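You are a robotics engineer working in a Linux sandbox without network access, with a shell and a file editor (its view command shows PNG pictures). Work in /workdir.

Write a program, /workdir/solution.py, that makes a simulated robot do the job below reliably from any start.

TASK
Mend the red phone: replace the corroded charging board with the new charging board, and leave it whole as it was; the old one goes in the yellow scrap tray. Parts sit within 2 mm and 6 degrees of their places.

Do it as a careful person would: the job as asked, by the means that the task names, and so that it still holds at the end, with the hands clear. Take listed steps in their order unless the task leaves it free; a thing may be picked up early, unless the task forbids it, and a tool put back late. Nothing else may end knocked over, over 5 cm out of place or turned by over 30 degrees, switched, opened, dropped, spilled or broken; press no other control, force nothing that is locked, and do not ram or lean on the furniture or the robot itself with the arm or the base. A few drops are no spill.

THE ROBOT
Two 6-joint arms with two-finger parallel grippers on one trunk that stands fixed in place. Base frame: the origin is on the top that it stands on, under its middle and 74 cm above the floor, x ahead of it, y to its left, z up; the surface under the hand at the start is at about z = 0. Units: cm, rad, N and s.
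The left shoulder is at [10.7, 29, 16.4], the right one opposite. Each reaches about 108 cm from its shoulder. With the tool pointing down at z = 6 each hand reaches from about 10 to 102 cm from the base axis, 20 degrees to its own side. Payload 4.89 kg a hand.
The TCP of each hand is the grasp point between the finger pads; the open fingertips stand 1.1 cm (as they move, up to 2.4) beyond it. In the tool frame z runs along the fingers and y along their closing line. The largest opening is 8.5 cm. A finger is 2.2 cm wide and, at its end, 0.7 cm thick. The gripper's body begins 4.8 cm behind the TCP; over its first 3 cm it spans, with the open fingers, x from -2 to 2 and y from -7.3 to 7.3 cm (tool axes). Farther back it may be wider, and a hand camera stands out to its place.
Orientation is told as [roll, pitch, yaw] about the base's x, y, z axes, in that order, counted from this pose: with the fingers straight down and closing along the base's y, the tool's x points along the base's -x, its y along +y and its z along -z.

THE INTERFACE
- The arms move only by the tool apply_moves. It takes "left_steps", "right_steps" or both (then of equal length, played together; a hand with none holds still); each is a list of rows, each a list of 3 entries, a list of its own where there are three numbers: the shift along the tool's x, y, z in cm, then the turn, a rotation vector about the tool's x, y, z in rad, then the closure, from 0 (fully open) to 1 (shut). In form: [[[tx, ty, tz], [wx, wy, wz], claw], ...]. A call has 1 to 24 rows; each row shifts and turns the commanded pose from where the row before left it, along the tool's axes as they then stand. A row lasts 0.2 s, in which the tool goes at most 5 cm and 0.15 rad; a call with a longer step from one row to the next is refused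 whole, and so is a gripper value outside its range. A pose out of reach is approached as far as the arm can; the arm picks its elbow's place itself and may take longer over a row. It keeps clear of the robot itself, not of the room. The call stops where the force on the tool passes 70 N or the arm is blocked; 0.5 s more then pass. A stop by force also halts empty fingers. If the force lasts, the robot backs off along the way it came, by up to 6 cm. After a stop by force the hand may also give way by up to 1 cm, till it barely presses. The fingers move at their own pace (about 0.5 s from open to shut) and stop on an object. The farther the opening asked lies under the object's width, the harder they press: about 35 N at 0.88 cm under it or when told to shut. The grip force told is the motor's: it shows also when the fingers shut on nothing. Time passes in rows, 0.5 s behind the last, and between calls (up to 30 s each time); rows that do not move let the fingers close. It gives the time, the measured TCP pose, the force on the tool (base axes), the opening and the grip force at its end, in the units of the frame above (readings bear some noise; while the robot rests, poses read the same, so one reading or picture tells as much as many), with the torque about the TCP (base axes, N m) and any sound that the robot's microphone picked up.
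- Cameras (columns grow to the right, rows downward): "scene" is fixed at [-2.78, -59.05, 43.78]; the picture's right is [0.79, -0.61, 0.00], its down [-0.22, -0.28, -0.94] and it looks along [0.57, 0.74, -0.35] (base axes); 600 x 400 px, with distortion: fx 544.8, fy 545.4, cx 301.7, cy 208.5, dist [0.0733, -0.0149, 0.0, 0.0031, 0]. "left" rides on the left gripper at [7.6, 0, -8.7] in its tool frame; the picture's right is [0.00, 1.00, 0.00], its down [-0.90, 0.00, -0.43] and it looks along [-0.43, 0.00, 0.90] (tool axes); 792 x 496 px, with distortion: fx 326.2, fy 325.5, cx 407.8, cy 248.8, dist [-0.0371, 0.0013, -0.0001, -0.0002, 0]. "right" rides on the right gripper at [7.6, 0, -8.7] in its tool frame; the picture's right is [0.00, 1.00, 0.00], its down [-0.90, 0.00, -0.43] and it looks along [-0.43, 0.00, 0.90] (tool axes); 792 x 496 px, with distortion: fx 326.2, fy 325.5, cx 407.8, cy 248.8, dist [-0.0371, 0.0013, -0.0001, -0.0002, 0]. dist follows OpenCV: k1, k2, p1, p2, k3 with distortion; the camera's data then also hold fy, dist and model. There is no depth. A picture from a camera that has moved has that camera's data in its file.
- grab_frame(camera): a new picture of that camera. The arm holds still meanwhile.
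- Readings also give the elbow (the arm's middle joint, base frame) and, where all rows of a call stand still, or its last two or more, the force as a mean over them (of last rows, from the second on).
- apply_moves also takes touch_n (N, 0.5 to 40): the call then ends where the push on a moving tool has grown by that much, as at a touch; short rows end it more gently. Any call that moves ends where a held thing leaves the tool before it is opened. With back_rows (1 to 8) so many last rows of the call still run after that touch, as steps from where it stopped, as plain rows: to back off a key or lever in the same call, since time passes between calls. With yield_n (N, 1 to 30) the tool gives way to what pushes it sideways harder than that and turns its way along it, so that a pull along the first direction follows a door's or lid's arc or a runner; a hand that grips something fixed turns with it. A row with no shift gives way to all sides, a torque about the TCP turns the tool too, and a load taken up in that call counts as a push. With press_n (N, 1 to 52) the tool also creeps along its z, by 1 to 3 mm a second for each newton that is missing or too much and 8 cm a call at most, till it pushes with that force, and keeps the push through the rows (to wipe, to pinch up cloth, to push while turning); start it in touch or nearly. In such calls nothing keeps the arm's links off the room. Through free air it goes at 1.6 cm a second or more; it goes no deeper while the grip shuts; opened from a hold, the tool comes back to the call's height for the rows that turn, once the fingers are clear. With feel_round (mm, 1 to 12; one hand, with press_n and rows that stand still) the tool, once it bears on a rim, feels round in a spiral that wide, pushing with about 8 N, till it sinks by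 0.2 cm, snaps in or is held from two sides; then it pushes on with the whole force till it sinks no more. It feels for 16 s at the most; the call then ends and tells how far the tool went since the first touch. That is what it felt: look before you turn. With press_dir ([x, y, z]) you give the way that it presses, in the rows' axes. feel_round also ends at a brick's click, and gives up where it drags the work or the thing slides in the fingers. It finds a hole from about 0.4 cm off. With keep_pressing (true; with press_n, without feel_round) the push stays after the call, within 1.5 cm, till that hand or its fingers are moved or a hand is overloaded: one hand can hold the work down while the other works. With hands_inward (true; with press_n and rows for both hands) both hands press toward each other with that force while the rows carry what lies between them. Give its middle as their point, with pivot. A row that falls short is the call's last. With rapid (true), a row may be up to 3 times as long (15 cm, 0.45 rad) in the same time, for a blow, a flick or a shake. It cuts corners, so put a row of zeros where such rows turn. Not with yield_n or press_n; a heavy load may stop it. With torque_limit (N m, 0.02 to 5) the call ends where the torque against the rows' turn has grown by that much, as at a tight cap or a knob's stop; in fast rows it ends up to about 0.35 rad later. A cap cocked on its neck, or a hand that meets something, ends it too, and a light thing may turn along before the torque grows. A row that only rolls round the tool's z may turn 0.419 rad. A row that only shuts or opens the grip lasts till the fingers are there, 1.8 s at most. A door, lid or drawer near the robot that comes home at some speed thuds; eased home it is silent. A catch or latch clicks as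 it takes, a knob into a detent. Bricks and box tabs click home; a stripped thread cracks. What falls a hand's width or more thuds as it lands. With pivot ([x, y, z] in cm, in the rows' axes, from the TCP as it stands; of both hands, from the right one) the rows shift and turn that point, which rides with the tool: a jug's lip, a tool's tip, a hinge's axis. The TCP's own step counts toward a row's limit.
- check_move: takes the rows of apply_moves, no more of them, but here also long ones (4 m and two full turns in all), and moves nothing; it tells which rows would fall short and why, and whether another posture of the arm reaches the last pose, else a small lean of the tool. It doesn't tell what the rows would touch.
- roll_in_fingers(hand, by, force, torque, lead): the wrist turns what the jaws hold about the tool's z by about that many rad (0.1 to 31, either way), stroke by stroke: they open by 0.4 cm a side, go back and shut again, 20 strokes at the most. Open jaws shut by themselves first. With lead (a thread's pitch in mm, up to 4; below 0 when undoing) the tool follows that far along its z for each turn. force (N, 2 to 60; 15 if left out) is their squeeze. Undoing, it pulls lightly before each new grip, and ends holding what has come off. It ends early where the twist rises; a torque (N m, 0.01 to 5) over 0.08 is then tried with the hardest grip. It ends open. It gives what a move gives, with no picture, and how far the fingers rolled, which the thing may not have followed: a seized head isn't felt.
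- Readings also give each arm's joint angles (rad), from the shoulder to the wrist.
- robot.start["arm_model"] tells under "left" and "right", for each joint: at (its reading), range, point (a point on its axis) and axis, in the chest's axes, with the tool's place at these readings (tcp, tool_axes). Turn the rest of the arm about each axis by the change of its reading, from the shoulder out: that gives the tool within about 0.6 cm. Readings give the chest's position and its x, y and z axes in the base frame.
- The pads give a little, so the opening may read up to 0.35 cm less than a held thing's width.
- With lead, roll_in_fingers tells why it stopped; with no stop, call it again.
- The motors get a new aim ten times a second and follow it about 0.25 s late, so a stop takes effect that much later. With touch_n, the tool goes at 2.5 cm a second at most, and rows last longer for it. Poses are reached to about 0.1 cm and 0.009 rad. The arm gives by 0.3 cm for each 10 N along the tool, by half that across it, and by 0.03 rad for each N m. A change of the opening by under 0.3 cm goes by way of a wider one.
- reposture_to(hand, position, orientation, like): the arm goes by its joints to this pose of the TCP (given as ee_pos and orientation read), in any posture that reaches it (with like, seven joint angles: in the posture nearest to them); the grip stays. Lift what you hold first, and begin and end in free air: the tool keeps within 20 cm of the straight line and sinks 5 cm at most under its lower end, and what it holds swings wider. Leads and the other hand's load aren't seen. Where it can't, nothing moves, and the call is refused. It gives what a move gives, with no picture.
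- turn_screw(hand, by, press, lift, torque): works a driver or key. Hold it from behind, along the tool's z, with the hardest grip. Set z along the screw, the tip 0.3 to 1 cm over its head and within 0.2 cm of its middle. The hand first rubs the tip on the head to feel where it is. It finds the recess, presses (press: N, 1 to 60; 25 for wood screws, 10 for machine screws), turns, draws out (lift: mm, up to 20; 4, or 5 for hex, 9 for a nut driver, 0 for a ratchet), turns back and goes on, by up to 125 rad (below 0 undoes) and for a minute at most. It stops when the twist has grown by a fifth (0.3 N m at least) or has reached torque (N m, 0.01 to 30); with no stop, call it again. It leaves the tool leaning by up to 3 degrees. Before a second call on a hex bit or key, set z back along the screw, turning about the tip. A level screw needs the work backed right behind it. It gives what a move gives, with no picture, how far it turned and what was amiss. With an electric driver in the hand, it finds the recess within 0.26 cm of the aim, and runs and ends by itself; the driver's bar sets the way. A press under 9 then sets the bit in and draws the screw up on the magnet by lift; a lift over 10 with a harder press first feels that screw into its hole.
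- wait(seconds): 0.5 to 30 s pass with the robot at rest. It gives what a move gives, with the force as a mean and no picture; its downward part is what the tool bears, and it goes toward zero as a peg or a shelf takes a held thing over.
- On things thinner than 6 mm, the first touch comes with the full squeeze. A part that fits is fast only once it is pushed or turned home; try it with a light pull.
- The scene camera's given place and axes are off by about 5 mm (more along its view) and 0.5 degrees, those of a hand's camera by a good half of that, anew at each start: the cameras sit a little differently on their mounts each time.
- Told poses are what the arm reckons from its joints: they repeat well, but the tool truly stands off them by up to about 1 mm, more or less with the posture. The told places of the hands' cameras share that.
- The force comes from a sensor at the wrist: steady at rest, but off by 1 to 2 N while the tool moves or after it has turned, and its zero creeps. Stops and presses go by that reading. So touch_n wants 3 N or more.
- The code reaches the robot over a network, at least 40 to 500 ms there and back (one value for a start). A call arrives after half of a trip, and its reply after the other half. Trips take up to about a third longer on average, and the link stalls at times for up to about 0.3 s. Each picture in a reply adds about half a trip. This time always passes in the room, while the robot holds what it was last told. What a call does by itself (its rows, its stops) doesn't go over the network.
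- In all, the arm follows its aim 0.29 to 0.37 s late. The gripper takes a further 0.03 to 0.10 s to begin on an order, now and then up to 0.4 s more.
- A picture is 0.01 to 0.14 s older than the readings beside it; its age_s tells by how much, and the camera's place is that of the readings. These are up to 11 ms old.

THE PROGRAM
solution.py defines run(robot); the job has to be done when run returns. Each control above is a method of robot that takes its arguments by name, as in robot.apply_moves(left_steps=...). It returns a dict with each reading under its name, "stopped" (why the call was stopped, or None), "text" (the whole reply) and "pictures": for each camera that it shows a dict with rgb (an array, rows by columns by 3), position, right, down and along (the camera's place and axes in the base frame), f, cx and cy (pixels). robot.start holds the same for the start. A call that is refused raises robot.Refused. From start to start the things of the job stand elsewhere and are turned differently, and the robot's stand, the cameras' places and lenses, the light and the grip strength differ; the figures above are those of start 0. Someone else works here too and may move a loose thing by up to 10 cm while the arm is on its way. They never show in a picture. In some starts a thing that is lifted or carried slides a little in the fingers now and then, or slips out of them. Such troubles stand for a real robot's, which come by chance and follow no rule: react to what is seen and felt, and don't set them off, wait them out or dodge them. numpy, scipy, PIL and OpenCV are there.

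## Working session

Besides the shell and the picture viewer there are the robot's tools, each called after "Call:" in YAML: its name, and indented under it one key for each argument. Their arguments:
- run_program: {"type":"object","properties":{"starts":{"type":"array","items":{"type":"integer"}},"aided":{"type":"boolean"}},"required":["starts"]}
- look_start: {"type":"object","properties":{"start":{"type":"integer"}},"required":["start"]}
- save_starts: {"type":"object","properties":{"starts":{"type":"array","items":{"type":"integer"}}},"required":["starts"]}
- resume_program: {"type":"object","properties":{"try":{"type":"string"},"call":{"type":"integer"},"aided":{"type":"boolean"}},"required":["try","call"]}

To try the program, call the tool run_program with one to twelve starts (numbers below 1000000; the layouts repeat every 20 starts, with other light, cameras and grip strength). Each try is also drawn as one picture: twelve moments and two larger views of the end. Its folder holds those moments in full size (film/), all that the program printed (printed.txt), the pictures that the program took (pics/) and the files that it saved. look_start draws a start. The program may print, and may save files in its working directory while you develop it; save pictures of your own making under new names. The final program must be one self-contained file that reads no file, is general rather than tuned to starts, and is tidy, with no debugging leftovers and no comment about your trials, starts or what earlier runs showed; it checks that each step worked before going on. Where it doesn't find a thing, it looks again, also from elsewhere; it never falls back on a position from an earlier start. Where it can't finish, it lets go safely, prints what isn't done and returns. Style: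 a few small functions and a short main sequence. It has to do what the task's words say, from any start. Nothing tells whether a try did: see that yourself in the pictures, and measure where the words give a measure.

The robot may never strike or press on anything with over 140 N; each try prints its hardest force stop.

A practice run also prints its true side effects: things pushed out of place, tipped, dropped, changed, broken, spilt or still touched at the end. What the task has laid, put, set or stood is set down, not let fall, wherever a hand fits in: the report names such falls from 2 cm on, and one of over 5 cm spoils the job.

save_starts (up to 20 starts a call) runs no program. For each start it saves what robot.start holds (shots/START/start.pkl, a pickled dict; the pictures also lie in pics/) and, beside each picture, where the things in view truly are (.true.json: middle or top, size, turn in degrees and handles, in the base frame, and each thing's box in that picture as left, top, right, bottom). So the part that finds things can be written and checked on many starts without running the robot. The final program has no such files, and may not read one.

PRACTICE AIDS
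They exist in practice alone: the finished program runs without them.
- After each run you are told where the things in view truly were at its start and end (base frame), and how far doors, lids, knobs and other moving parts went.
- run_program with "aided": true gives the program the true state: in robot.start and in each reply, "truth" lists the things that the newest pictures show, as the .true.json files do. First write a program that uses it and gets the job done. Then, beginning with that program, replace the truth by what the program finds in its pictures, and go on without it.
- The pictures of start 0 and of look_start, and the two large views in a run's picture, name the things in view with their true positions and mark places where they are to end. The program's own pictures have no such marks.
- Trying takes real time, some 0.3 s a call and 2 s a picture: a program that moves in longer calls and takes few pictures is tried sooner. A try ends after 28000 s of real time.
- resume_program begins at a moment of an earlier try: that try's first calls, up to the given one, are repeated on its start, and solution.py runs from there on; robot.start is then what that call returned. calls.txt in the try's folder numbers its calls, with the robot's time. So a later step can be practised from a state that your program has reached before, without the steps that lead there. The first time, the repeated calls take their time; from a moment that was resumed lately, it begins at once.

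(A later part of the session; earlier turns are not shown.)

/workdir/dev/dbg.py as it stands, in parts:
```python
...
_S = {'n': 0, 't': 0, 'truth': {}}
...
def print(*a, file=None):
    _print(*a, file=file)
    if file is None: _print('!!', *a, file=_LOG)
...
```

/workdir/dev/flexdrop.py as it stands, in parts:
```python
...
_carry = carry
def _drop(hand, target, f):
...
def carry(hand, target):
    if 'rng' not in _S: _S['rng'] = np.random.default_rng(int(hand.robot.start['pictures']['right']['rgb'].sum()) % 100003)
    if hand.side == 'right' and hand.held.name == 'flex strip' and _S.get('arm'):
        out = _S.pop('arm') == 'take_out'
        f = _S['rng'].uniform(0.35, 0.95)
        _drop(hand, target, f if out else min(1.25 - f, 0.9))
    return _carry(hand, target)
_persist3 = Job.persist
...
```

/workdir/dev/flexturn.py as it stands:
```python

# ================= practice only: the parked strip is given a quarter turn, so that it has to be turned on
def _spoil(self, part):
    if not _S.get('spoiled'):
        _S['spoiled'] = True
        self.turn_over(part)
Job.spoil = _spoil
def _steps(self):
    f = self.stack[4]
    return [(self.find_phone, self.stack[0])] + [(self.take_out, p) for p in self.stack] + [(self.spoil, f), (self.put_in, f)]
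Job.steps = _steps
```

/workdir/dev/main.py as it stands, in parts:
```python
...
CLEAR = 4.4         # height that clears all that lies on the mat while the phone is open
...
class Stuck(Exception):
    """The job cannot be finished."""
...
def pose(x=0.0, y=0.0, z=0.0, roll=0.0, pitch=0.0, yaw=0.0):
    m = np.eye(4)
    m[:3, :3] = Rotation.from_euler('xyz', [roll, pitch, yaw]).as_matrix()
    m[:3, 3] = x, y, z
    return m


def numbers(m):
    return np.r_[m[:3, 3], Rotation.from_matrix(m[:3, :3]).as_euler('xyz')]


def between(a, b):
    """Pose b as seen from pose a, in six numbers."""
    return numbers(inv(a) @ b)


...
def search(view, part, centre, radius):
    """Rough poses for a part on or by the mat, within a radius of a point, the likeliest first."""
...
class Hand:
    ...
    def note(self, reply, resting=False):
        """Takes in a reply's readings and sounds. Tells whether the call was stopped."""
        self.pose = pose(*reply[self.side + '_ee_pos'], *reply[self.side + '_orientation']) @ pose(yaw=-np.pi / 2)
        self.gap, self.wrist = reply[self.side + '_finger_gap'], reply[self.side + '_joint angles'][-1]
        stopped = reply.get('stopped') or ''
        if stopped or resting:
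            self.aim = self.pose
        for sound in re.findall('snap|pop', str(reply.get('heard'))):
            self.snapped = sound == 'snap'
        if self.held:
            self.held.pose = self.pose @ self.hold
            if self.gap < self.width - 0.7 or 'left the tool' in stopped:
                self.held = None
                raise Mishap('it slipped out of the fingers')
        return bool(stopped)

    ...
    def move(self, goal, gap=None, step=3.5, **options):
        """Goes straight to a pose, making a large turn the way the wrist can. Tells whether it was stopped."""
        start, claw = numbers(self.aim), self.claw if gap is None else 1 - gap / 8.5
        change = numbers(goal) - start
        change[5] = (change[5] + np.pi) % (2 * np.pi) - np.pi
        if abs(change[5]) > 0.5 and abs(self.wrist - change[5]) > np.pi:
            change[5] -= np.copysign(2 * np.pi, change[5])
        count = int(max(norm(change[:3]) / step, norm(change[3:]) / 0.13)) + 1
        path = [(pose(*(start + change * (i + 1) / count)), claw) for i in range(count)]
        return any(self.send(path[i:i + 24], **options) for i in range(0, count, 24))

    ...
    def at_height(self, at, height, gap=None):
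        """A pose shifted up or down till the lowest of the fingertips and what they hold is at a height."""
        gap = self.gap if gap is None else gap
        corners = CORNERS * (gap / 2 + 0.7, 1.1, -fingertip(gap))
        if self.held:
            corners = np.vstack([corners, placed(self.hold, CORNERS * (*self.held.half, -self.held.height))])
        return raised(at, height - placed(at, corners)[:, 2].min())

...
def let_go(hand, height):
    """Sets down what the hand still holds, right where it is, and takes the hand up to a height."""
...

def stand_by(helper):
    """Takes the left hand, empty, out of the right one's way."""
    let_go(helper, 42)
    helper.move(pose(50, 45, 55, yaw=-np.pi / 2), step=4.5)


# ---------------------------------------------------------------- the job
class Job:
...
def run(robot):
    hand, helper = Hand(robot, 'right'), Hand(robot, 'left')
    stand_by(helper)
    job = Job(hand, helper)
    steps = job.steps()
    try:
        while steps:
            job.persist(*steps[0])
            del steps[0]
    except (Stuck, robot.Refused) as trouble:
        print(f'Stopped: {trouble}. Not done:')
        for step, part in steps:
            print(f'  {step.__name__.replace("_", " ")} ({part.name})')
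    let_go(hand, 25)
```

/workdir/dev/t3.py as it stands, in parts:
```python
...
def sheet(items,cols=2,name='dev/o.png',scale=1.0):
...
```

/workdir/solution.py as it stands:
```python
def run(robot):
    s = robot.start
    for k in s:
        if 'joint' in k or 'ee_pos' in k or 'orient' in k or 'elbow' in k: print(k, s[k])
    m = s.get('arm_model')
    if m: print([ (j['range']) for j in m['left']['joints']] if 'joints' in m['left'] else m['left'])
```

```bash
cd /workdir; grep "FIT.*flex.*sight" runs/028_start7/log.txt | cut -c1-200; python3 -c "
import sys; sys.path.insert(0,'dev')
from t3 import *
sheet([('028_start7',46),('028_start7',47),('028_start7',48),('028_start7',37)],2)
"
```

```text
 FIT v35 flex strip put_in/locate/sight [47.844  8.357  1.899  0.007  0.857 -0.004] [0.47] hand [  4.779  -3.008 -13.457   0.01 ] TRUE [47.6, 8.4, 1.5] -90.0 90 0.5s
 FIT v37 flex strip put_in/locate/sight [48.055  8.371  1.529  0.04   1.046  0.028] [0.65, 0.65] hand [  4.989  -2.902 -13.727   0.045] TRUE [47.6, 8.4, 1.5] -90.0 90 0.7s
 FIT v40 flex strip put_in/locate/sight [47.83   8.334  2.06  -0.012  0.849 -0.021] [0.44] hand [  4.641  -2.739 -13.514   0.001] TRUE [47.6, 8.4, 1.5] -90.0 90 0.3s
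 FIT v42 flex strip put_in/locate/sight [48.05   8.352  1.572 -0.004  1.059 -0.015] [0.63, 0.62] hand [  4.88   -2.639 -13.852   0.014] TRUE [47.6, 8.4, 1.5] -90.0 90 0.7s
 FIT v46 flex strip put_in/locate/sight [47.498  8.62   1.497  0.034 -0.897 -0.018] [0.43] hand [  1.071   2.021 -18.429   0.038] TRUE [47.5, 8.6, 1.5] -90.0 90 0.4s
 FIT v48 flex strip put_in/locate/sight NONE TRUE [47.5, 8.6, 1.5] -90.0 90 0.9s
 FIT v49 flex strip put_in/locate/sight [47.676  8.56   2.074  0.036  0.653  0.042] [0.7] hand [ -0.429   3.523 -17.946   0.038] TRUE [47.5, 8.6, 1.5] -90.0 90 0.5s
 FIT v51 flex strip put_in/locate/sight [47.824  8.64   2.162  0.     1.02   0.009] [0.51, 0.55] hand [ -0.576  -3.025 -10.076   0.008] TRUE [47.5, 8.6, 1.5] -90.0 90 0.9s
 FIT v55 flex strip put_in/locate/sight [47.5    8.74   0.926  0.123 -0.883 -0.09 ] [0.47] hand [  1.049   2.152 -19.027   0.122] TRUE [47.4, 8.5, 1.5] -90.0 90 0.5s
 FIT v57 flex strip put_in/locate/sight [47.503  8.602  1.403  0.065 -0.997 -0.051] [0.44, 0.4] hand [  1.09   -4.904 -10.77    0.069] TRUE [47.4, 8.5, 1.5] -90.0 90 1.0s
 FIT v61 flex strip put_in/locate/sight [47.486  8.514  1.507  0.029 -0.898 -0.028] [0.46] hand [  1.096   1.979 -18.508   0.034] TRUE [47.4, 8.4, 1.5] -91.0 90 0.5s
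 FIT v63 flex strip put_in/locate/sight [47.485  8.425  1.689 -0.017 -0.979  0.005] [0.44, 0.42] hand [  1.114  -4.824 -10.605  -0.011] TRUE [47.4, 8.4, 1.5] -91.0 90 1.1s
 FIT v67 flex strip put_in/locate/sight [47.558  8.765  1.018  0.111 -0.886 -0.093] [0.49] hand [  1.282   2.129 -18.954   0.108] TRUE [47.5, 8.6, 1.5] -91.0 90 0.5s
 FIT v69 flex strip put_in/locate/sight [47.547  8.575  1.658  0.004 -0.999 -0.013] [0.46, 0.41] hand [  1.212  -5.075 -10.55    0.   ] TRUE [47.5, 8.6, 1.5] -91.0 90 0.8s
 FIT v73 flex strip put_in/locate/sight [47.599  8.647  1.032  0.105 -0.904 -0.074] [0.51] hand [  1.344   2.037 -18.912   0.101] TRUE [47.5, 8.4, 1.5] -90.0 90 0.5s
 FIT v75 flex strip put_in/locate/sight NONE TRUE [47.5, 8.4, 1.5] -90.0 90 1.1s
 FIT v76 flex strip put_in/locate/sight [47.848  8.436  2.07  -0.019  0.683 -0.015] [0.72] hand [ -0.225   3.75  -17.962  -0.028] TRUE [47.5, 8.4, 1.5] -90.0 90 0.5s
 FIT v78 flex strip put_in/locate/sight [47.925  8.506  2.179 -0.002  1.006 -0.001] [0.57, 0.55] hand [ -0.444  -2.933 -10.064  -0.015] TRUE [47.5, 8.4, 1.5] -90.0 90 1.0s
 FIT v82 flex strip put_in/locate/sight [47.552  8.662  1.098  0.116 -0.89  -0.085] [0.51] hand [  1.226   2.046 -18.874   0.113] TRUE [47.5, 8.5, 1.5] -90.0 90 0.5s
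 FIT v84 flex strip put_in/locate/sight [47.523  8.46   1.639 -0.008 -1.019  0.01 ] [0.46, 0.4] hand [  1.193  -5.049 -10.57   -0.011] TRUE [47.5, 8.5, 1.5] -90.0 90 1.3s
 FIT v88 flex strip put_in/locate/sight [47.454  8.645  1.402  0.047 -0.891 -0.043] [0.46] hand [  1.078   2.005 -18.55    0.044] TRUE [47.4, 8.5, 1.5] -91.0 90 0.5s
 FIT v90 flex strip put_in/locate/sight [47.486  8.524  1.67   0.009 -0.999 -0.015] [0.46, 0.42] hand [  1.13   -4.991 -10.569   0.005] TRUE [47.4, 8.5, 1.5] -91.0 90 1.0s
```

View /workdir/dev/o.png

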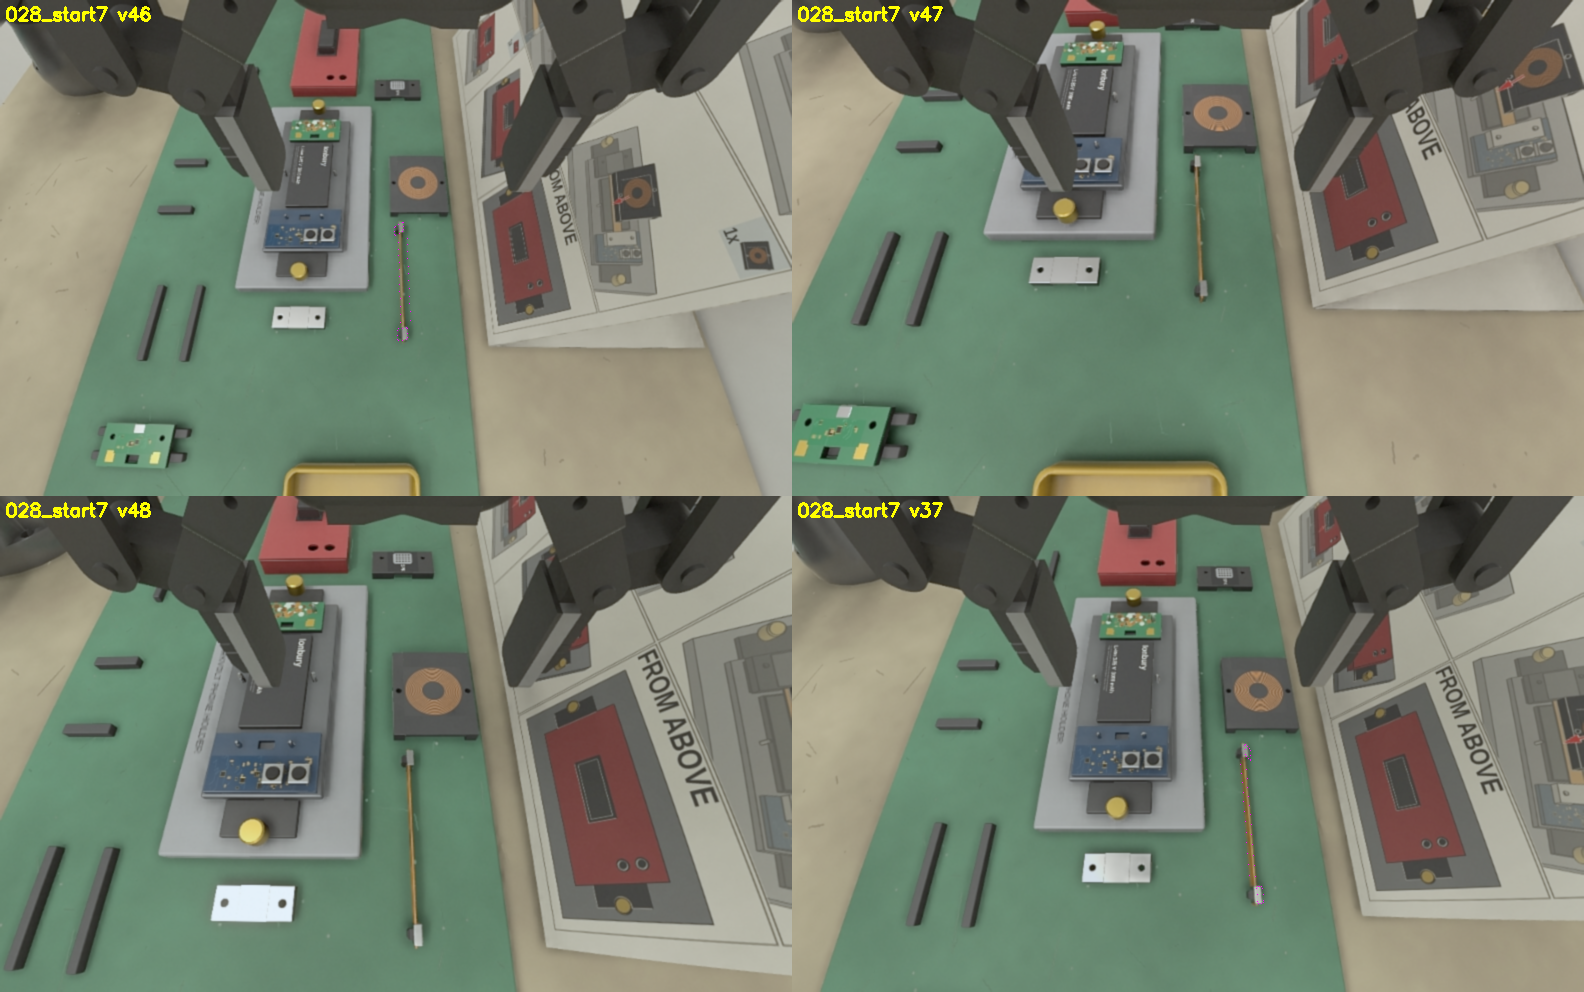

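```bash
cd /workdir; python3 - <<'EOF'
s=open('dev/main.py').read()
def rep(a,b,n=1):
    global s
    assert s.count(a)==n,(a,s.count(a))
    s=s.replace(a,b)
rep('''        self.gap, self.wrist = reply[self.side + '_finger_gap'], reply[self.side + '_joint angles'][-1]
''','''        self.gap = reply[self.side + '_finger_gap']
        self.wrist = reply[self.side + '_joint angles'][-1] * (1 if self.side == 'left' else -1)    # grows with yaw
''')
rep('abs(self.wrist - change[5]) > np.pi','abs(self.wrist + change[5]) > np.pi')
rep('''    helper.move(pose(50, 45, 55, yaw=-np.pi / 2), step=4.5)
''','''    helper.move(REST, step=4.5)
    if norm(between(helper.pose, REST)) > 2:
        raise Stuck('the left hand cannot get out of the way')
''')
rep('''    let_go(helper, 42)
    helper.move(REST, step=4.5)
    if norm(between(helper.pose, REST)) > 2:
''','''    let_go(helper, 42)
    rest = pose(50, 45, 55, yaw=-np.pi / 2)
    if helper.move(rest, step=4.5) or norm(between(helper.pose, rest)) > 2:
''')
rep('''    stand_by(helper)
    job = Job(hand, helper)
    steps = job.steps()
    try:
''','''    job = Job(hand, helper)
    steps = job.steps()
    try:
        stand_by(helper)
''')
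open('dev/main.py','w').write(s)
EOF
cat dev/main.py dev/dbg.py dev/flexturn.py > solution.py; python3 -c "import ast;ast.parse(open('solution.py').read())"
```

```text
(no output)
```

Call:
run_program:
  starts: [7,1]
  aided: true

```text
start 7: the program ran to its end; ended at 571 s after 326 calls; force stops 0; side effects: none; picture: runs/030_start7/film.png
truly, at the start (base frame, cm): new charging board middle [27.8, -4.5, 1.7], turned -90.0 degrees; red back shell middle [38.8, 18.5, 3.9], turned -90.0 degrees; fix scrap top [43.8, -11.5, 1.2], turned -90.0 degrees; yellow scrap tray middle [43.8, -11.5, 1.9], turned -90.0 degrees; phone repair leaflet middle [64.6, 23.0, 13.3], turned -90.0 degrees; clamped phone middle [38.8, 18.5, 2.3], turned -90.0 degrees; green repair board middle [36.8, 18.5, 0.8], turned -90.0 degrees
truly, at the end (base frame, cm): new charging board middle [27.8, -4.5, 1.7], turned -90.0 degrees; brown flex strip middle [38.8, 18.8, 3.3], turned -90.0 degrees; black speaker module middle [49.5, 25.9, 1.1], turned -90.0 degrees; silver connector cover middle [38.8, 5.5, 1.1], turned -90.0 degrees; grey charging coil middle [49.5, 18.8, 1.3], turned -90.0 degrees; red back shell middle [38.9, 40.9, 2.3], turned -90.0 degrees; corroded charging board middle [38.8, 24.6, 3.0], turned -90.0 degrees; fix scrap top [43.8, -11.5, 1.2], turned -90.0 degrees; clamped phone middle [38.8, 18.5, 2.3], turned -90.0 degrees; green repair board middle [36.8, 18.5, 0.8], turned -90.0 degrees; phone repair leaflet middle [64.6, 23.0, 13.3], turned -90.0 degrees; yellow scrap tray middle [43.8, -11.5, 1.9], turned -90.0 degrees
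flex strip: it had rolled over, and was given a quarter turn
flex strip: it had rolled over, and was given a quarter turn
flex strip: it had rolled over, and was given a quarter turn
END t 571.1

start 1: the program ran to its end; ended at 485 s after 334 calls; force stops 0; side effects: none; picture: runs/030_start1/film.png
truly, at the start (base frame, cm): new charging board middle [22.8, -14.5, 1.7], turned -90.0 degrees; red back shell middle [33.8, 8.5, 3.9], turned -90.0 degrees; fix scrap top [35.2, -13.8, 1.2], turned -175.0 degrees; phone repair leaflet middle [59.6, 9.2, 13.3], turned -91.0 degrees; yellow scrap tray middle [35.2, -13.8, 1.9], turned -175.0 degrees; clamped phone middle [33.8, 8.5, 2.3], turned -90.0 degrees; green repair board middle [31.8, 8.5, 0.8], turned -90.0 degrees
truly, at the end (base frame, cm): new charging board middle [22.8, -14.5, 1.7], turned -90.0 degrees; brown flex strip middle [33.8, 8.8, 3.3], turned -90.0 degrees; black speaker module middle [31.1, 23.8, 1.1], turned -90.0 degrees; silver connector cover middle [33.8, -4.5, 1.1], turned -90.0 degrees; grey charging coil middle [44.4, 8.8, 1.3], turned -90.0 degrees; red back shell middle [39.9, 29.8, 2.3], turned -90.0 degrees; corroded charging board middle [33.8, 14.6, 3.0], turned -90.0 degrees; fix scrap top [35.2, -13.8, 1.2], turned -175.0 degrees; clamped phone middle [33.8, 8.5, 2.3], turned -90.0 degrees; green repair board middle [31.8, 8.5, 0.8], turned -90.0 degrees; phone repair leaflet middle [59.6, 9.2, 13.3], turned -91.0 degrees; yellow scrap tray middle [35.2, -13.8, 1.9], turned -175.0 degrees
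flex strip: it had rolled over, and was given a quarter turn
flex strip: it had rolled over, and was given a quarter turn
flex strip: it had rolled over, and was given a quarter turn
END t 485.2
```

```bash
cd /workdir; python3 - <<'EOF'
s=open('dev/flexdrop.py').read()
a=s.index("        out = _S.pop('arm')"); b=s.index("    return _carry(hand, target)")
s=s[:a]+'''        out, rng = _S.pop('arm') == 'take_out', _S['rng']
        x = rng.uniform(5.5, 6.5) if rng.random() < 0.75 else rng.uniform(3.3, 4.3)
        f = x / 8.7 if out else 1 - x / 8.7
        if rng.random() < 0.5:
            a, b = numbers(hand.aim), numbers(hand.at_height(target @ inv(hand.hold), CLEAR)); d = b - a; d[5] = (d[5] + np.pi) % (2 * np.pi) - np.pi
            hand.move(pose(*(a + d * f))); _drop(hand, target, 0.001)
        _drop(hand, target, min(f + 0.15, 1))
'''+s[b:]
open('dev/flexdrop.py','w').write(s)
EOF
cat dev/main.py dev/dbg.py dev/flexdrop.py > solution.py; python3 -c "import ast;ast.parse(open('solution.py').read())"
cat > dev/fl.py <<'EOF'
import sys,re
for run in sys.argv[1:]:
    print('#####',run); L=open(f'runs/{run}/log.txt').read().splitlines(); line=''
    for i,l in enumerate(L):
        if l.startswith('=='):
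            if line.count('|'): print(line)
            line=l[3:].split(' t=')[0]+': '
        elif l.startswith('!!') and 'on purpose' not in l:
            m=l[3:].split(': ',1)[-1]; line+='| '+(m[:34] if 'DROP' not in m else 'DROP')+' '
        elif 'FIT' in l and 'sight' in l and 'NONE' not in l and re.search(r'\[[0-9.]+, [0-9.]+\] hand',l) and 'holder' not in l:
            n=[float(x) for x in re.findall(r'sight \[(.*?)\]',l)[0].split()]; t=re.findall(r'TRUE \[(.*?)\] (\S+) (\d+)',l)
            line+=f"<v{l.split()[1][1:]} {n[0]:.1f},{n[1]:.1f},{n[2]:.1f} r{n[3]:.2f} p{n[4]:.2f} s{re.findall(r'(..[0-9.]+, [0-9.]+). hand',l)[0][-9:]}"+(f" T{t[0][2]}" if t else '')+'> '
        elif l.startswith('  #') and ('limit' in l or 'blocked' in l): line+='FORCE '
    print(line)
EOF
```

```text
(no output)
```

Call:
run_program:
  starts: [7,14,3,10]
  aided: true

```text
start 7: the program ran to its end; ended at 1214 s after 822 calls; force stops 0; side effects: none; picture: runs/031_start7/film.png
truly, at the start (base frame, cm): new charging board middle [27.8, -4.5, 1.7], turned -90.0 degrees; red back shell middle [38.8, 18.5, 3.9], turned -90.0 degrees; fix scrap top [43.8, -11.5, 1.2], turned -90.0 degrees; yellow scrap tray middle [43.8, -11.5, 1.9], turned -90.0 degrees; phone repair leaflet middle [64.6, 23.0, 13.3], turned -90.0 degrees; clamped phone middle [38.8, 18.5, 2.3], turned -90.0 degrees; green repair board middle [36.8, 18.5, 0.8], turned -90.0 degrees
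truly, at the end (base frame, cm): new charging board middle [27.8, -4.5, 1.7], turned -90.0 degrees; brown flex strip middle [45.8, 11.7, 1.2], turned -86.0 degrees; black speaker module middle [49.1, 29.2, 1.1], turned -90.0 degrees; silver connector cover middle [38.7, 5.1, 1.1], turned -90.0 degrees; grey charging coil middle [49.7, 19.0, 1.3], turned -87.0 degrees; red back shell middle [38.9, 40.5, 2.3], turned -90.0 degrees; corroded charging board middle [38.7, 24.6, 3.0], turned -90.0 degrees; fix scrap top [43.8, -11.5, 1.2], turned -90.0 degrees; phone repair leaflet middle [64.6, 23.0, 13.3], turned -90.0 degrees; clamped phone middle [38.7, 18.5, 2.3], turned -90.0 degrees; green repair board middle [36.8, 18.5, 0.8], turned -90.0 degrees; yellow scrap tray middle [43.8, -11.5, 1.9], turned -90.0 degrees
flex strip: dropped on purpose
flex strip: the phone holder is not where it was expected
flex strip: dropped on purpose
flex strip: the fingers did not close on it
flex strip: the fingers could not get at it, so it was drawn clear
flex strip: the fingers could not get at it, so it was drawn clear
flex strip: the fingers did not close on it
flex strip: the fingers could not get at it, so it was drawn clear
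flex strip: it lies askew in the fingers
flex strip: dropped on purpose
flex strip: the fingers came down on something
flex strip: dropped on purpose
flex strip: the fingers did not close on it
flex strip: the fingers did not close on it
flex strip: the fingers could not get at it, so it was drawn clear
flex strip: the fingers did not close on it
flex strip: the fingers did not close on it
flex strip: the fingers could not get at it, so it was drawn clear
flex strip: the fingers did not close on it
flex strip: the fingers did not close on it
flex strip: the fingers could not get at it, so it was drawn clear
flex strip: the fingers did not close on it
flex strip: the fingers did not close on it
flex strip: the fingers could not get at it, so it was drawn clear
flex strip: the fingers did not close on it
flex strip: the fingers did not close on it
flex strip: the fingers could not get at it, so it was drawn clear
Stopped: the flex strip gave trouble 16 times. Not done:
  put in (flex strip)
  take out (flex strip)
  put in (flex strip)
END t 1213.3

start 14: the program ran to its end; ended at 849 s after 568 calls; force stops 0; side effects: none; picture: runs/031_start14/film.png
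truly, at the start (base frame, cm): new charging board middle [22.8, -9.5, 1.7], turned -90.0 degrees; red back shell middle [33.8, 13.5, 3.9], turned -90.0 degrees; fix scrap top [38.8, -16.5, 1.2], turned -90.0 degrees; phone repair leaflet middle [59.0, 13.5, 13.3], turned -90.0 degrees; yellow scrap tray middle [38.8, -16.5, 1.9], turned -90.0 degrees; clamped phone middle [33.8, 13.5, 2.3], turned -90.0 degrees; green repair board middle [31.8, 13.5, 0.8], turned -90.0 degrees
truly, at the end (base frame, cm): new charging board middle [22.8, -9.5, 1.7], turned -90.0 degrees; brown flex strip middle [42.6, 3.7, 1.5], turned -90.0 degrees; black speaker module middle [31.3, 29.1, 1.1], turned -90.0 degrees; silver connector cover middle [33.7, 0.5, 1.1], turned -90.0 degrees; grey charging coil middle [45.6, 13.9, 1.3], turned -88.0 degrees; red back shell middle [39.9, 34.8, 2.3], turned -90.0 degrees; corroded charging board middle [33.8, 19.6, 3.0], turned -90.0 degrees; fix scrap top [38.8, -16.5, 1.2], turned -90.0 degrees; phone repair leaflet middle [59.4, 13.4, 13.3], turned -91.0 degrees; clamped phone middle [33.8, 13.5, 2.3], turned -90.0 degrees; green repair board middle [31.8, 13.5, 0.8], turned -90.0 degrees
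flex strip: dropped on purpose
flex strip: the fingers did not close on it
flex strip: the fingers could not get at it, so it was drawn clear
flex strip: the fingers came down on something
flex strip: the fingers could not get at it, so it was drawn clear
flex strip: the fingers came down on something
flex strip: the fingers came down on something
flex strip: the fingers could not get at it, so it was drawn clear
flex strip: the fingers came down on something
flex strip: the fingers came down on something
flex strip: the fingers could not get at it, so it was drawn clear
flex strip: the flex strip is not where it was expected
flex strip: dropped on purpose
flex strip: the fingers came down on something
flex strip: the fingers did not close on it
flex strip: the fingers could not get at it, so it was drawn clear
flex strip: it had rolled over, and was given a quarter turn
flex strip: it had rolled over, and was given a quarter turn
flex strip: the fingers came down on something
Stopped: the flex strip gave trouble 16 times. Not done:
  put in (flex strip)
  take out (flex strip)
  put in (flex strip)
  take out (flex strip)
  put in (flex strip)
END t 848.6

start 3: the program ran to its end; ended at 667 s after 476 calls; force stops 0; side effects: none; picture: runs/031_start3/film.png
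truly, at the start (base frame, cm): new charging board middle [27.8, -9.5, 1.7], turned -90.0 degrees; red back shell middle [38.8, 13.5, 3.9], turned -90.0 degrees; fix scrap top [43.8, -16.5, 1.2], turned -90.0 degrees; yellow scrap tray middle [43.8, -16.5, 1.9], turned -90.0 degrees; phone repair leaflet middle [64.6, 10.5, 13.3], turned -91.0 degrees; clamped phone middle [38.8, 13.5, 2.3], turned -90.0 degrees; green repair board middle [36.8, 13.5, 0.8], turned -90.0 degrees
truly, at the end (base frame, cm): new charging board middle [27.8, -9.5, 1.7], turned -90.0 degrees; brown flex strip middle [45.8, 6.8, 1.3], turned -92.0 degrees; black speaker module middle [36.5, 29.2, 1.1], turned -90.0 degrees; silver connector cover middle [38.6, 0.2, 1.1], turned -90.0 degrees; grey charging coil middle [49.8, 13.8, 1.3], turned -89.0 degrees; red back shell middle [45.1, 34.9, 2.3], turned -90.0 degrees; corroded charging board middle [38.8, 19.6, 3.0], turned -90.0 degrees; fix scrap top [43.8, -16.5, 1.2], turned -90.0 degrees; phone repair leaflet middle [64.6, 10.5, 13.3], turned -91.0 degrees; clamped phone middle [38.8, 13.5, 2.3], turned -90.0 degrees; green repair board middle [36.8, 13.5, 0.8], turned -90.0 degrees; yellow scrap tray middle [43.8, -16.5, 1.9], turned -90.0 degrees
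flex strip: dropped on purpose
flex strip: the fingers did not close on it
flex strip: the fingers did not close on it
flex strip: the fingers could not get at it, so it was drawn clear
flex strip: the fingers did not close on it
flex strip: the fingers did not close on it
flex strip: the fingers could not get at it, so it was drawn clear
flex strip: the fingers did not close on it
flex strip: the fingers could not get at it, so it was drawn clear
flex strip: the fingers did not close on it
flex strip: the fingers could not get at it, so it was drawn clear
flex strip: the fingers did not close on it
flex strip: the fingers did not close on it
flex strip: the fingers could not get at it, so it was drawn clear
flex strip: the fingers did not close on it
flex strip: the fingers did not close on it
Stopped: the flex strip gave trouble 16 times. Not done:
  take out (flex strip)
  put in (flex strip)
  take out (flex strip)
  put in (flex strip)
  take out (flex strip)
  put in (flex strip)
END t 666.5

start 10: the program ran to its end; ended at 659 s after 541 calls; force stops 0; side effects: none; picture: runs/031_start10/film.png
truly, at the start (base frame, cm): new charging board middle [22.8, -4.5, 1.7], turned -90.0 degrees; red back shell middle [33.8, 18.5, 3.9], turned -90.0 degrees; fix scrap top [38.8, -11.5, 1.2], turned -90.0 degrees; yellow scrap tray middle [38.8, -11.5, 1.9], turned -90.0 degrees; phone repair leaflet middle [59.5, 15.4, 13.3], turned -91.0 degrees; clamped phone middle [33.8, 18.5, 2.3], turned -90.0 degrees; green repair board middle [31.8, 18.5, 0.8], turned -90.0 degrees
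truly, at the end (base frame, cm): new charging board middle [22.8, -4.5, 1.7], turned -90.0 degrees; brown flex strip middle [40.7, 11.5, 1.2], turned -92.0 degrees; black speaker module middle [31.1, 34.2, 1.1], turned -90.0 degrees; silver connector cover middle [33.8, 5.1, 1.1], turned -90.0 degrees; grey charging coil middle [45.6, 18.9, 1.3], turned -90.0 degrees; red back shell middle [39.8, 39.8, 2.3], turned -90.0 degrees; corroded charging board middle [33.8, 24.6, 3.0], turned -90.0 degrees; fix scrap top [38.8, -11.5, 1.2], turned -90.0 degrees; phone repair leaflet middle [59.5, 15.4, 13.3], turned -91.0 degrees; clamped phone middle [33.8, 18.5, 2.3], turned -90.0 degrees; green repair board middle [31.8, 18.5, 0.8], turned -90.0 degrees; yellow scrap tray middle [38.8, -11.5, 1.9], turned -90.0 degrees
flex strip: dropped on purpose
flex strip: the phone holder is not where it was expected
flex strip: dropped on purpose
flex strip: the fingers did not close on it
flex strip: the fingers did not close on it
flex strip: the fingers could not get at it, so it was drawn clear
flex strip: the fingers did not close on it
flex strip: the fingers did not close on it
flex strip: the fingers could not get at it, so it was drawn clear
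flex strip: the fingers did not close on it
flex strip: the fingers did not close on it
flex strip: the fingers could not get at it, so it was drawn clear
flex strip: the fingers did not close on it
flex strip: the fingers did not close on it
flex strip: the fingers could not get at it, so it was drawn clear
flex strip: the fingers did not close on it
flex strip: the fingers did not close on it
flex strip: the fingers could not get at it, so it was drawn clear
Stopped: the flex strip gave trouble 16 times. Not done:
  put in (flex strip)
  take out (flex strip)
  put in (flex strip)
  take out (flex strip)
  put in (flex strip)
END t 659.4
```

```bash
cd /workdir; python3 dev/fl.py 031_start7 031_start14 031_start3 031_start10 | sed 's/the fingers//g; s/could not get at it, s/DRAW/g' | cut -c1-1900; grep "draw_clear\|pinch/feel\|pinch/grip" runs/031_start3/log.txt | head -24 | cut -c1-220
```

```text
##### 031_start7
take_out flex strip: | DROP <v34 44.2,12.6,2.7 r0.01 p0.01 s.93, 0.92 T0> | the phone holder is not where it w 
put_in flex strip: | DROP <v52 43.4,13.9,3.4 r0.02 p0.89 s.43, 0.47 T90> |  did not close on it <v57 43.1,13.9,2.7 r0.00 p0.52 s.72, 0.71 T35> |  DRAW <v62 43.1,13.5,2.7 r0.01 p0.49 s0.8, 0.77 T33> |  DRAW <v67 43.8,14.8,4.9 r-0.53 p-0.04 s.54, 0.52 T48> |  did not close on it <v74 43.8,13.1,3.1 r0.04 p-0.77 s.67, 0.58 T48> |  DRAW <v79 43.2,13.5,2.6 r0.01 p0.02 s.93, 0.93 T0> | it lies askew in  
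take_out flex strip: | DROP <v96 43.6,13.3,2.6 r0.00 p0.01 s.91, 0.92 T0> |  came down on something <v102 43.6,13.2,2.7 r0.00 p0.01 s0.92, 0.9 T0> 
put_in flex strip: | DROP <v116 45.8,11.7,1.2 r0.01 p-0.03 s.66, 0.72 T180> |  did not close on it <v121 45.9,11.7,1.2 r0.01 p-0.02 s.67, 0.72 T180> |  did not close on it <v126 45.9,11.7,1.2 r0.01 p-0.02 s.67, 0.72 T180> |  DRAW <v131 45.9,11.7,1.2 r0.02 p-0.02 s.64, 0.72 T180> |  did not close on it <v136 45.9,11.7,1.2 r0.02 p-0.02 s.66, 0.72 T180> |  did not close on it <v141 45.9,11.7,1.2 r0.01 p-0.02 s.67, 0.72 T180> |  DRAW <v146 45.8,11.7,1.2 r0.02 p-0.01 s.67, 0.72 T180> |  did not close on it <v151 45.8,11.6,1.1 r0.02 p-0.02 s.65, 0.72 T180> |  did not close on it <v156 45.8,11.7,1.2 r0.01 p-0.01 s.67, 0.72 T180> |  DRAW <v161 45.9,11.6,1.2 r0.03 p-0.02 s.65, 0.72 T180> |  did not close on it <v166 45.9,11.6,1.0 r0.04 p-0.01 s.64, 0.68 T180> |  did not close on it <v171 45.8,11.7,1.2 r0.01 p-0.01 s.65, 0.71 T180> |  DRAW <v176 45.9,11.6,1.2 r0.02 p-0.02 s.66, 0.73 T180> |  did not close on it <v181 45.9,11.6,1.2 r0.03 p-0.02 s.65, 0.74 T180> |  did not close on it <v186 45.9,11.7,1.1 r0.02 p-0.02 s.66, 0.72 T180> |  DRAW | the flex strip gave trouble 16 tim |   put in (flex strip) |   take out (flex strip) |   put in (flex strip) | END t 1213.3 
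##### 031_start14
take_out flex strip: | DROP <v34 39.0,9.8,2.4 r-0.01 p0.01 s.66, 0.72 T180> |  did not close on it <v39 40.9,9.8,1.5 r0.00 p-0.41 s.91, 0.88 T29> |  DRAW <v44 41.1,9.8,1.5 r0.01 p-0.00 s.94, 0.93 T0> 
put_in flex strip: |  came down on something <v52 41.1,9.8,1.5 r0.00 p-0.01 s.94, 0.94 T0> |  DRAW <v57 41.1,9.8,1.5 r-0.00 p-0.00 s.95, 0.95 T0> |  came down on something <v63 41.1,9.8,1.4 r0.01 p-0.01 s.92, 0.93 T0> |  came down on something <v69 41.1,9.8,1.4 r0.01 p-0.00 s.94, 0.95 T0> |  DRAW <v74 41.1,9.8,1.5 r-0.00 p-0.00 s.95, 0.95 T0> |  came down on something <v80 41.1,9.8,1.5 r-0.00 p-0.00 s.93, 0.93 T0> |  came down on something <v86 41.1,9.8,1.5 r0.00 p0.00 s.94, 0.94 T0> |  DRAW <v91 41.1,9.8,1.5 r0.01 p-0.01 s.95, 0.96 T0> | the flex strip is not where it was <v97 41.9,1.7,1.5 r0.01 p-0.00 s.95, 0.95 T0> | DROP <v104 39.1,5.7,2.5 r0.05 p0.01 s.93, 0.94 T3> |  came down on something <v110 39.1,5.6,2.5 r0.05 p-0.01 s.92, 0.93 T3> |  did not close on it <v117 39.0,5.7,2.4 r0.05 p-0.01 s0.9, 0.94 T3> |  DRAW <v122 40.4,5.6,1.5 r0.01 p0.56 s.67, 0.61 T39> | it had rolled over, and was given  <v127 42.5,3.5,1.0 r0.05 p0.00 s0.68, 0.7 T180> | it had rolled over, and was given  <v132 48.6,25.5,1.0 r0.01 p-0.09 s.42, 0.42> |  came down on something | the flex strip gave trouble 16 tim |   put in (flex strip) |   take out (flex strip) |   put in (flex strip) |   take out (flex strip) |   put in (flex strip) | END t 848.6 
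##### 031_start3
take_out flex strip: | DROP <v34 45.3,6.9,1.6 r-0.00 p-0.55 s.63, 0.57 T48> |  did not close on it <v39 45.3,6.9,1.6 r-0.01 p-0.59 s.59, 0.57 T48> |  did not close on it <v44 45.3,6.9,1.6 r0.00 p0.60 s.59, 0.58 T48> |  DRAW <v49 45.3,6.9,1.6 r-0.00 p0.44 s.62, 0.62 T48> |  did not close on it <v54 45.3,6.9,1.6 r0.01 p0.45 s.65, 0.63 T48> |  did not close on it <v59 45.3,6.9,1.6 r0.01 p0.45 s.67, 0.63 T48> |  DRAW <v65 45.8,6.8,2.3 r-0.01 p-0.62 s.53, 0.41 T90> |  did not close on it <v70 45.4,6.9,1.5 r0.01 p0.33 s.87, 0.86 T24> |  DRAW <v75 45.8,6.9,1.4 r-0.01 p0.75 s.58, 0.55 T48> |  did not close on it <v80 45.8,6.9,1.4 r-0.00 p-0.72 s.56, 0.57 T48> |  DRAW <v85 45.8,6.9,1.4 r0.00 p-0.73 s.58, 0.56 T48> |  did not close on it <v90 45.8,6.8,1.4 r-0.01 p0.76 s.56, 0.57 T48> |  did not close on it <v95 45.8,6.8,1.4 r-0.02 p0.72 s.59, 0.56 T48> |  DRAW <v100 46.1,6.8,1.4 r0.01 p-0.72 s.57, 0.55 T48> |  did not close on it <v105 46.1,6.8,1.4 r-0.00 p-0.77 s.56, 0.56 T48> |  did not close on it | the flex strip gave trouble 16 tim |   take out (flex strip) |   put in (flex strip) |   take out (flex strip) |   put in (flex strip) |   take out (flex strip) |   put in (flex strip) | END t 666.5 
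##### 031_start10
take_out flex strip: | DROP <v34 39.2,12.7,2.6 r0.01 p0.01 s.92, 0.92 T0> | the phone holder is not where it w 
put_in flex strip: | DROP <v52 40.7,11.5,1.4 r-0.10 p-0.00 s.66, 0.66 T180> |  did not close on it <v57 40.7,11.5,1.2 r0.02 p-0.01 s.64, 0.71 T180> |  did not close on it <v62 40.8,11.5,1.3 r0.02 p0.01 s.64, 0.71 T180> |  DRAW <v67 40.7,11.5,1.2 r0.02 p0.01 s.63, 0.71 T180> |  did not close on it <v72 40.7,11.5,1.1 r0.02 p0.01 s0.65, 0.7 T180> |  did not close on it <v77 40.7,11.5,1.2 r0.02 p0.01 s.65, 0.71 T180> |  DRAW <v82 40.8,11.5,1.1 r0.01 p0.01 s.64, 0.72 T180> |  did not close on it <v87 40.7,11.5,1.2 r0.02 p0.02 s0.67, 0.7 T180> |  did not close on it <v92 40.7,11.5,1.2 r0.02 p0.02 s.65, 0.72 T180> |  DRAW <v97 40.7,11.5,1.2 r0.01 p0.02 s0.63, 0.7 T180> |  did not close on it <v102 40.8,11.5,1.3 r-0.02 p-0.00 s.64, 0.71 T180> |  did not close on it <v107 40.8,11.5,1.3 r-0.01 p-0.01 s.66, 0.71 T180> |  DRAW <v112 40.7,11.5,1.2 r0.02 p0.01 s.67, 0.73 T180> |  did not close on it <v117 40.7,11.5,1.3 r0.01 p-0.00 s.65, 0.71 T180> |  did not close on it <v122 40.7,11.5,1.2 r0.02 p0.01 s.64, 0.72 T180> |  DRAW | the flex strip gave trouble 16 tim |   put in (flex strip) |   take out (flex strip) |   put in (flex strip) |   take out (flex strip) |   put in (flex strip) | END t 659.4 
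  #154 212.3 take_out/turn_over/pinch/feel_down n=21 [45.14, 11.76, 4.42] [0.002, -0.002, 1.571] F [0.7, 0.9, 0.6] gap 1.96 0.1  stopped in row 9 (right hand): TOUCH
  #155 213.7 take_out/turn_over/pinch/feel_down n=15 [45.14, 11.75, 4.42] [0.0, -0.002, 1.571] F [-0.9, -0.3, 0.3] gap 1.96 0.2  stopped in row 3 (right hand): TOUCH
  #157 217.0 take_out/turn_over/pinch/grip/fingers n=3 [45.13, 11.76, 4.52] [0.0, -0.001, 1.562] F [-0.8, 0.5, 0.3] gap 0.0 24.7  
  #158 218.2 take_out/turn_over/pinch/grip/fingers n=1 [45.13, 11.76, 4.51] [0.0, -0.001, 1.562] F [-1.1, 0.6, 0.6] gap 1.68 0.1  
  #177 243.1 take_out/turn_over/pinch/feel_down n=21 [45.02, 2.09, 4.41] [0.003, -0.003, 1.562] F [0.2, 0.2, 0.0] gap 2.04 0.1  stopped in row 8 (right hand): TOUCH
  #178 244.6 take_out/turn_over/pinch/feel_down n=16 [45.03, 2.09, 4.41] [0.003, -0.003, 1.562] F [0.1, -0.7, 0.7] gap 2.04 0.0  stopped in row 4 (right hand): TOUCH
  #180 247.5 take_out/turn_over/pinch/grip/fingers n=3 [45.04, 2.1, 4.52] [0.003, -0.003, 1.562] F [-0.2, -0.7, -0.1] gap 0.0 24.6  
  #181 248.8 take_out/turn_over/pinch/grip/fingers n=1 [45.04, 2.1, 4.51] [0.003, -0.003, 1.562] F [-0.4, -0.6, -0.1] gap 1.68 0.0  
  #198 270.1 take_out/draw_clear/go n=3 [45.58, 11.78, 6.89] [0.005, -0.004, 1.574] F [-0.1, -0.3, 0.5] gap 0.0 25.2  
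  #199 271.4 take_out/draw_clear/go n=2 [45.57, 11.8, 5.28] [0.002, -0.003, 1.574] F [-0.3, -0.3, 0.2] gap 0.0 24.6  
  #200 274.7 take_out/draw_clear/feel_down n=19 [45.65, 11.82, 4.16] [0.002, -0.003, 1.574] F [1.1, 0.7, -0.4] gap 0.0 24.7  stopped in row 13 (right hand): TOUCH
  #201 276.2 take_out/draw_clear/feel_down n=9 [45.62, 11.81, 4.16] [0.002, -0.003, 1.574] F [1.0, -0.2, 0.4] gap 0.0 25.2  stopped in row 4 (right hand): TOUCH
  #202 277.8 take_out/draw_clear/press n=4 [45.62, 11.82, 4.14] [0.0, -0.005, 1.574] F [1.9, 0.5, 2.3] gap 0.0 25.1  
  #203 280.7 take_out/draw_clear n=10 [47.58, 11.61, 4.16] [0.004, -0.003, 1.574] F [-2.6, -0.6, 3.6] gap 0.0 21.0  
  #204 282.4 take_out/draw_clear/rise/go n=4 [47.54, 11.55, 8.24] [0.002, -0.003, 1.574] F [-0.3, -0.3, -0.3] gap 0.0 25.3  
  #222 305.5 take_out/turn_over/pinch/feel_down n=21 [45.15, 2.06, 4.42] [-0.002, 0.002, 1.562] F [-0.4, -0.3, 0.7] gap 2.04 0.4  stopped in row 8 (right hand): TOUCH
  #223 306.9 take_out/turn_over/pinch/feel_down n=15 [45.16, 2.06, 4.42] [-0.002, 0.002, 1.562] F [-0.4, -0.7, 0.4] gap 2.04 0.0  stopped in row 3 (right hand): TOUCH
  #225 309.7 take_out/turn_over/pinch/grip/fingers n=3 [45.14, 2.06, 4.49] [-0.004, 0.002, 1.562] F [-0.1, -0.5, -0.9] gap 0.0 25.1  
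  #226 310.9 take_out/turn_over/pinch/grip/fingers n=1 [45.14, 2.06, 4.48] [-0.004, 0.002, 1.562] F [0.0, -0.6, -0.9] gap 1.68 0.0  
  #245 336.2 take_out/turn_over/pinch/feel_down n=21 [45.19, 11.82, 4.43] [-0.004, -0.009, 1.564] F [0.0, 0.0, 0.2] gap 1.99 0.2  stopped in row 8 (right hand): TOUCH
  #246 337.6 take_out/turn_over/pinch/feel_down n=16 [45.19, 11.82, 4.43] [-0.002, -0.009, 1.564] F [-0.2, 0.3, 0.1] gap 1.99 0.3  stopped in row 3 (right hand): TOUCH
  #248 340.5 take_out/turn_over/pinch/grip/fingers n=3 [45.19, 11.81, 4.53] [-0.004, -0.009, 1.564] F [0.3, 0.3, -0.6] gap 0.0 25.0  
  #249 341.8 take_out/turn_over/pinch/grip/fingers n=1 [45.19, 11.81, 4.53] [-0.004, -0.009, 1.564] F [0.1, 0.1, -0.7] gap 1.68 0.1  
  #266 363.3 take_out/draw_clear/go n=4 [45.56, 1.9, 6.83] [0.004, -0.002, 1.574] F [0.0, 0.2, -0.2] gap 0.0 22.9  
```

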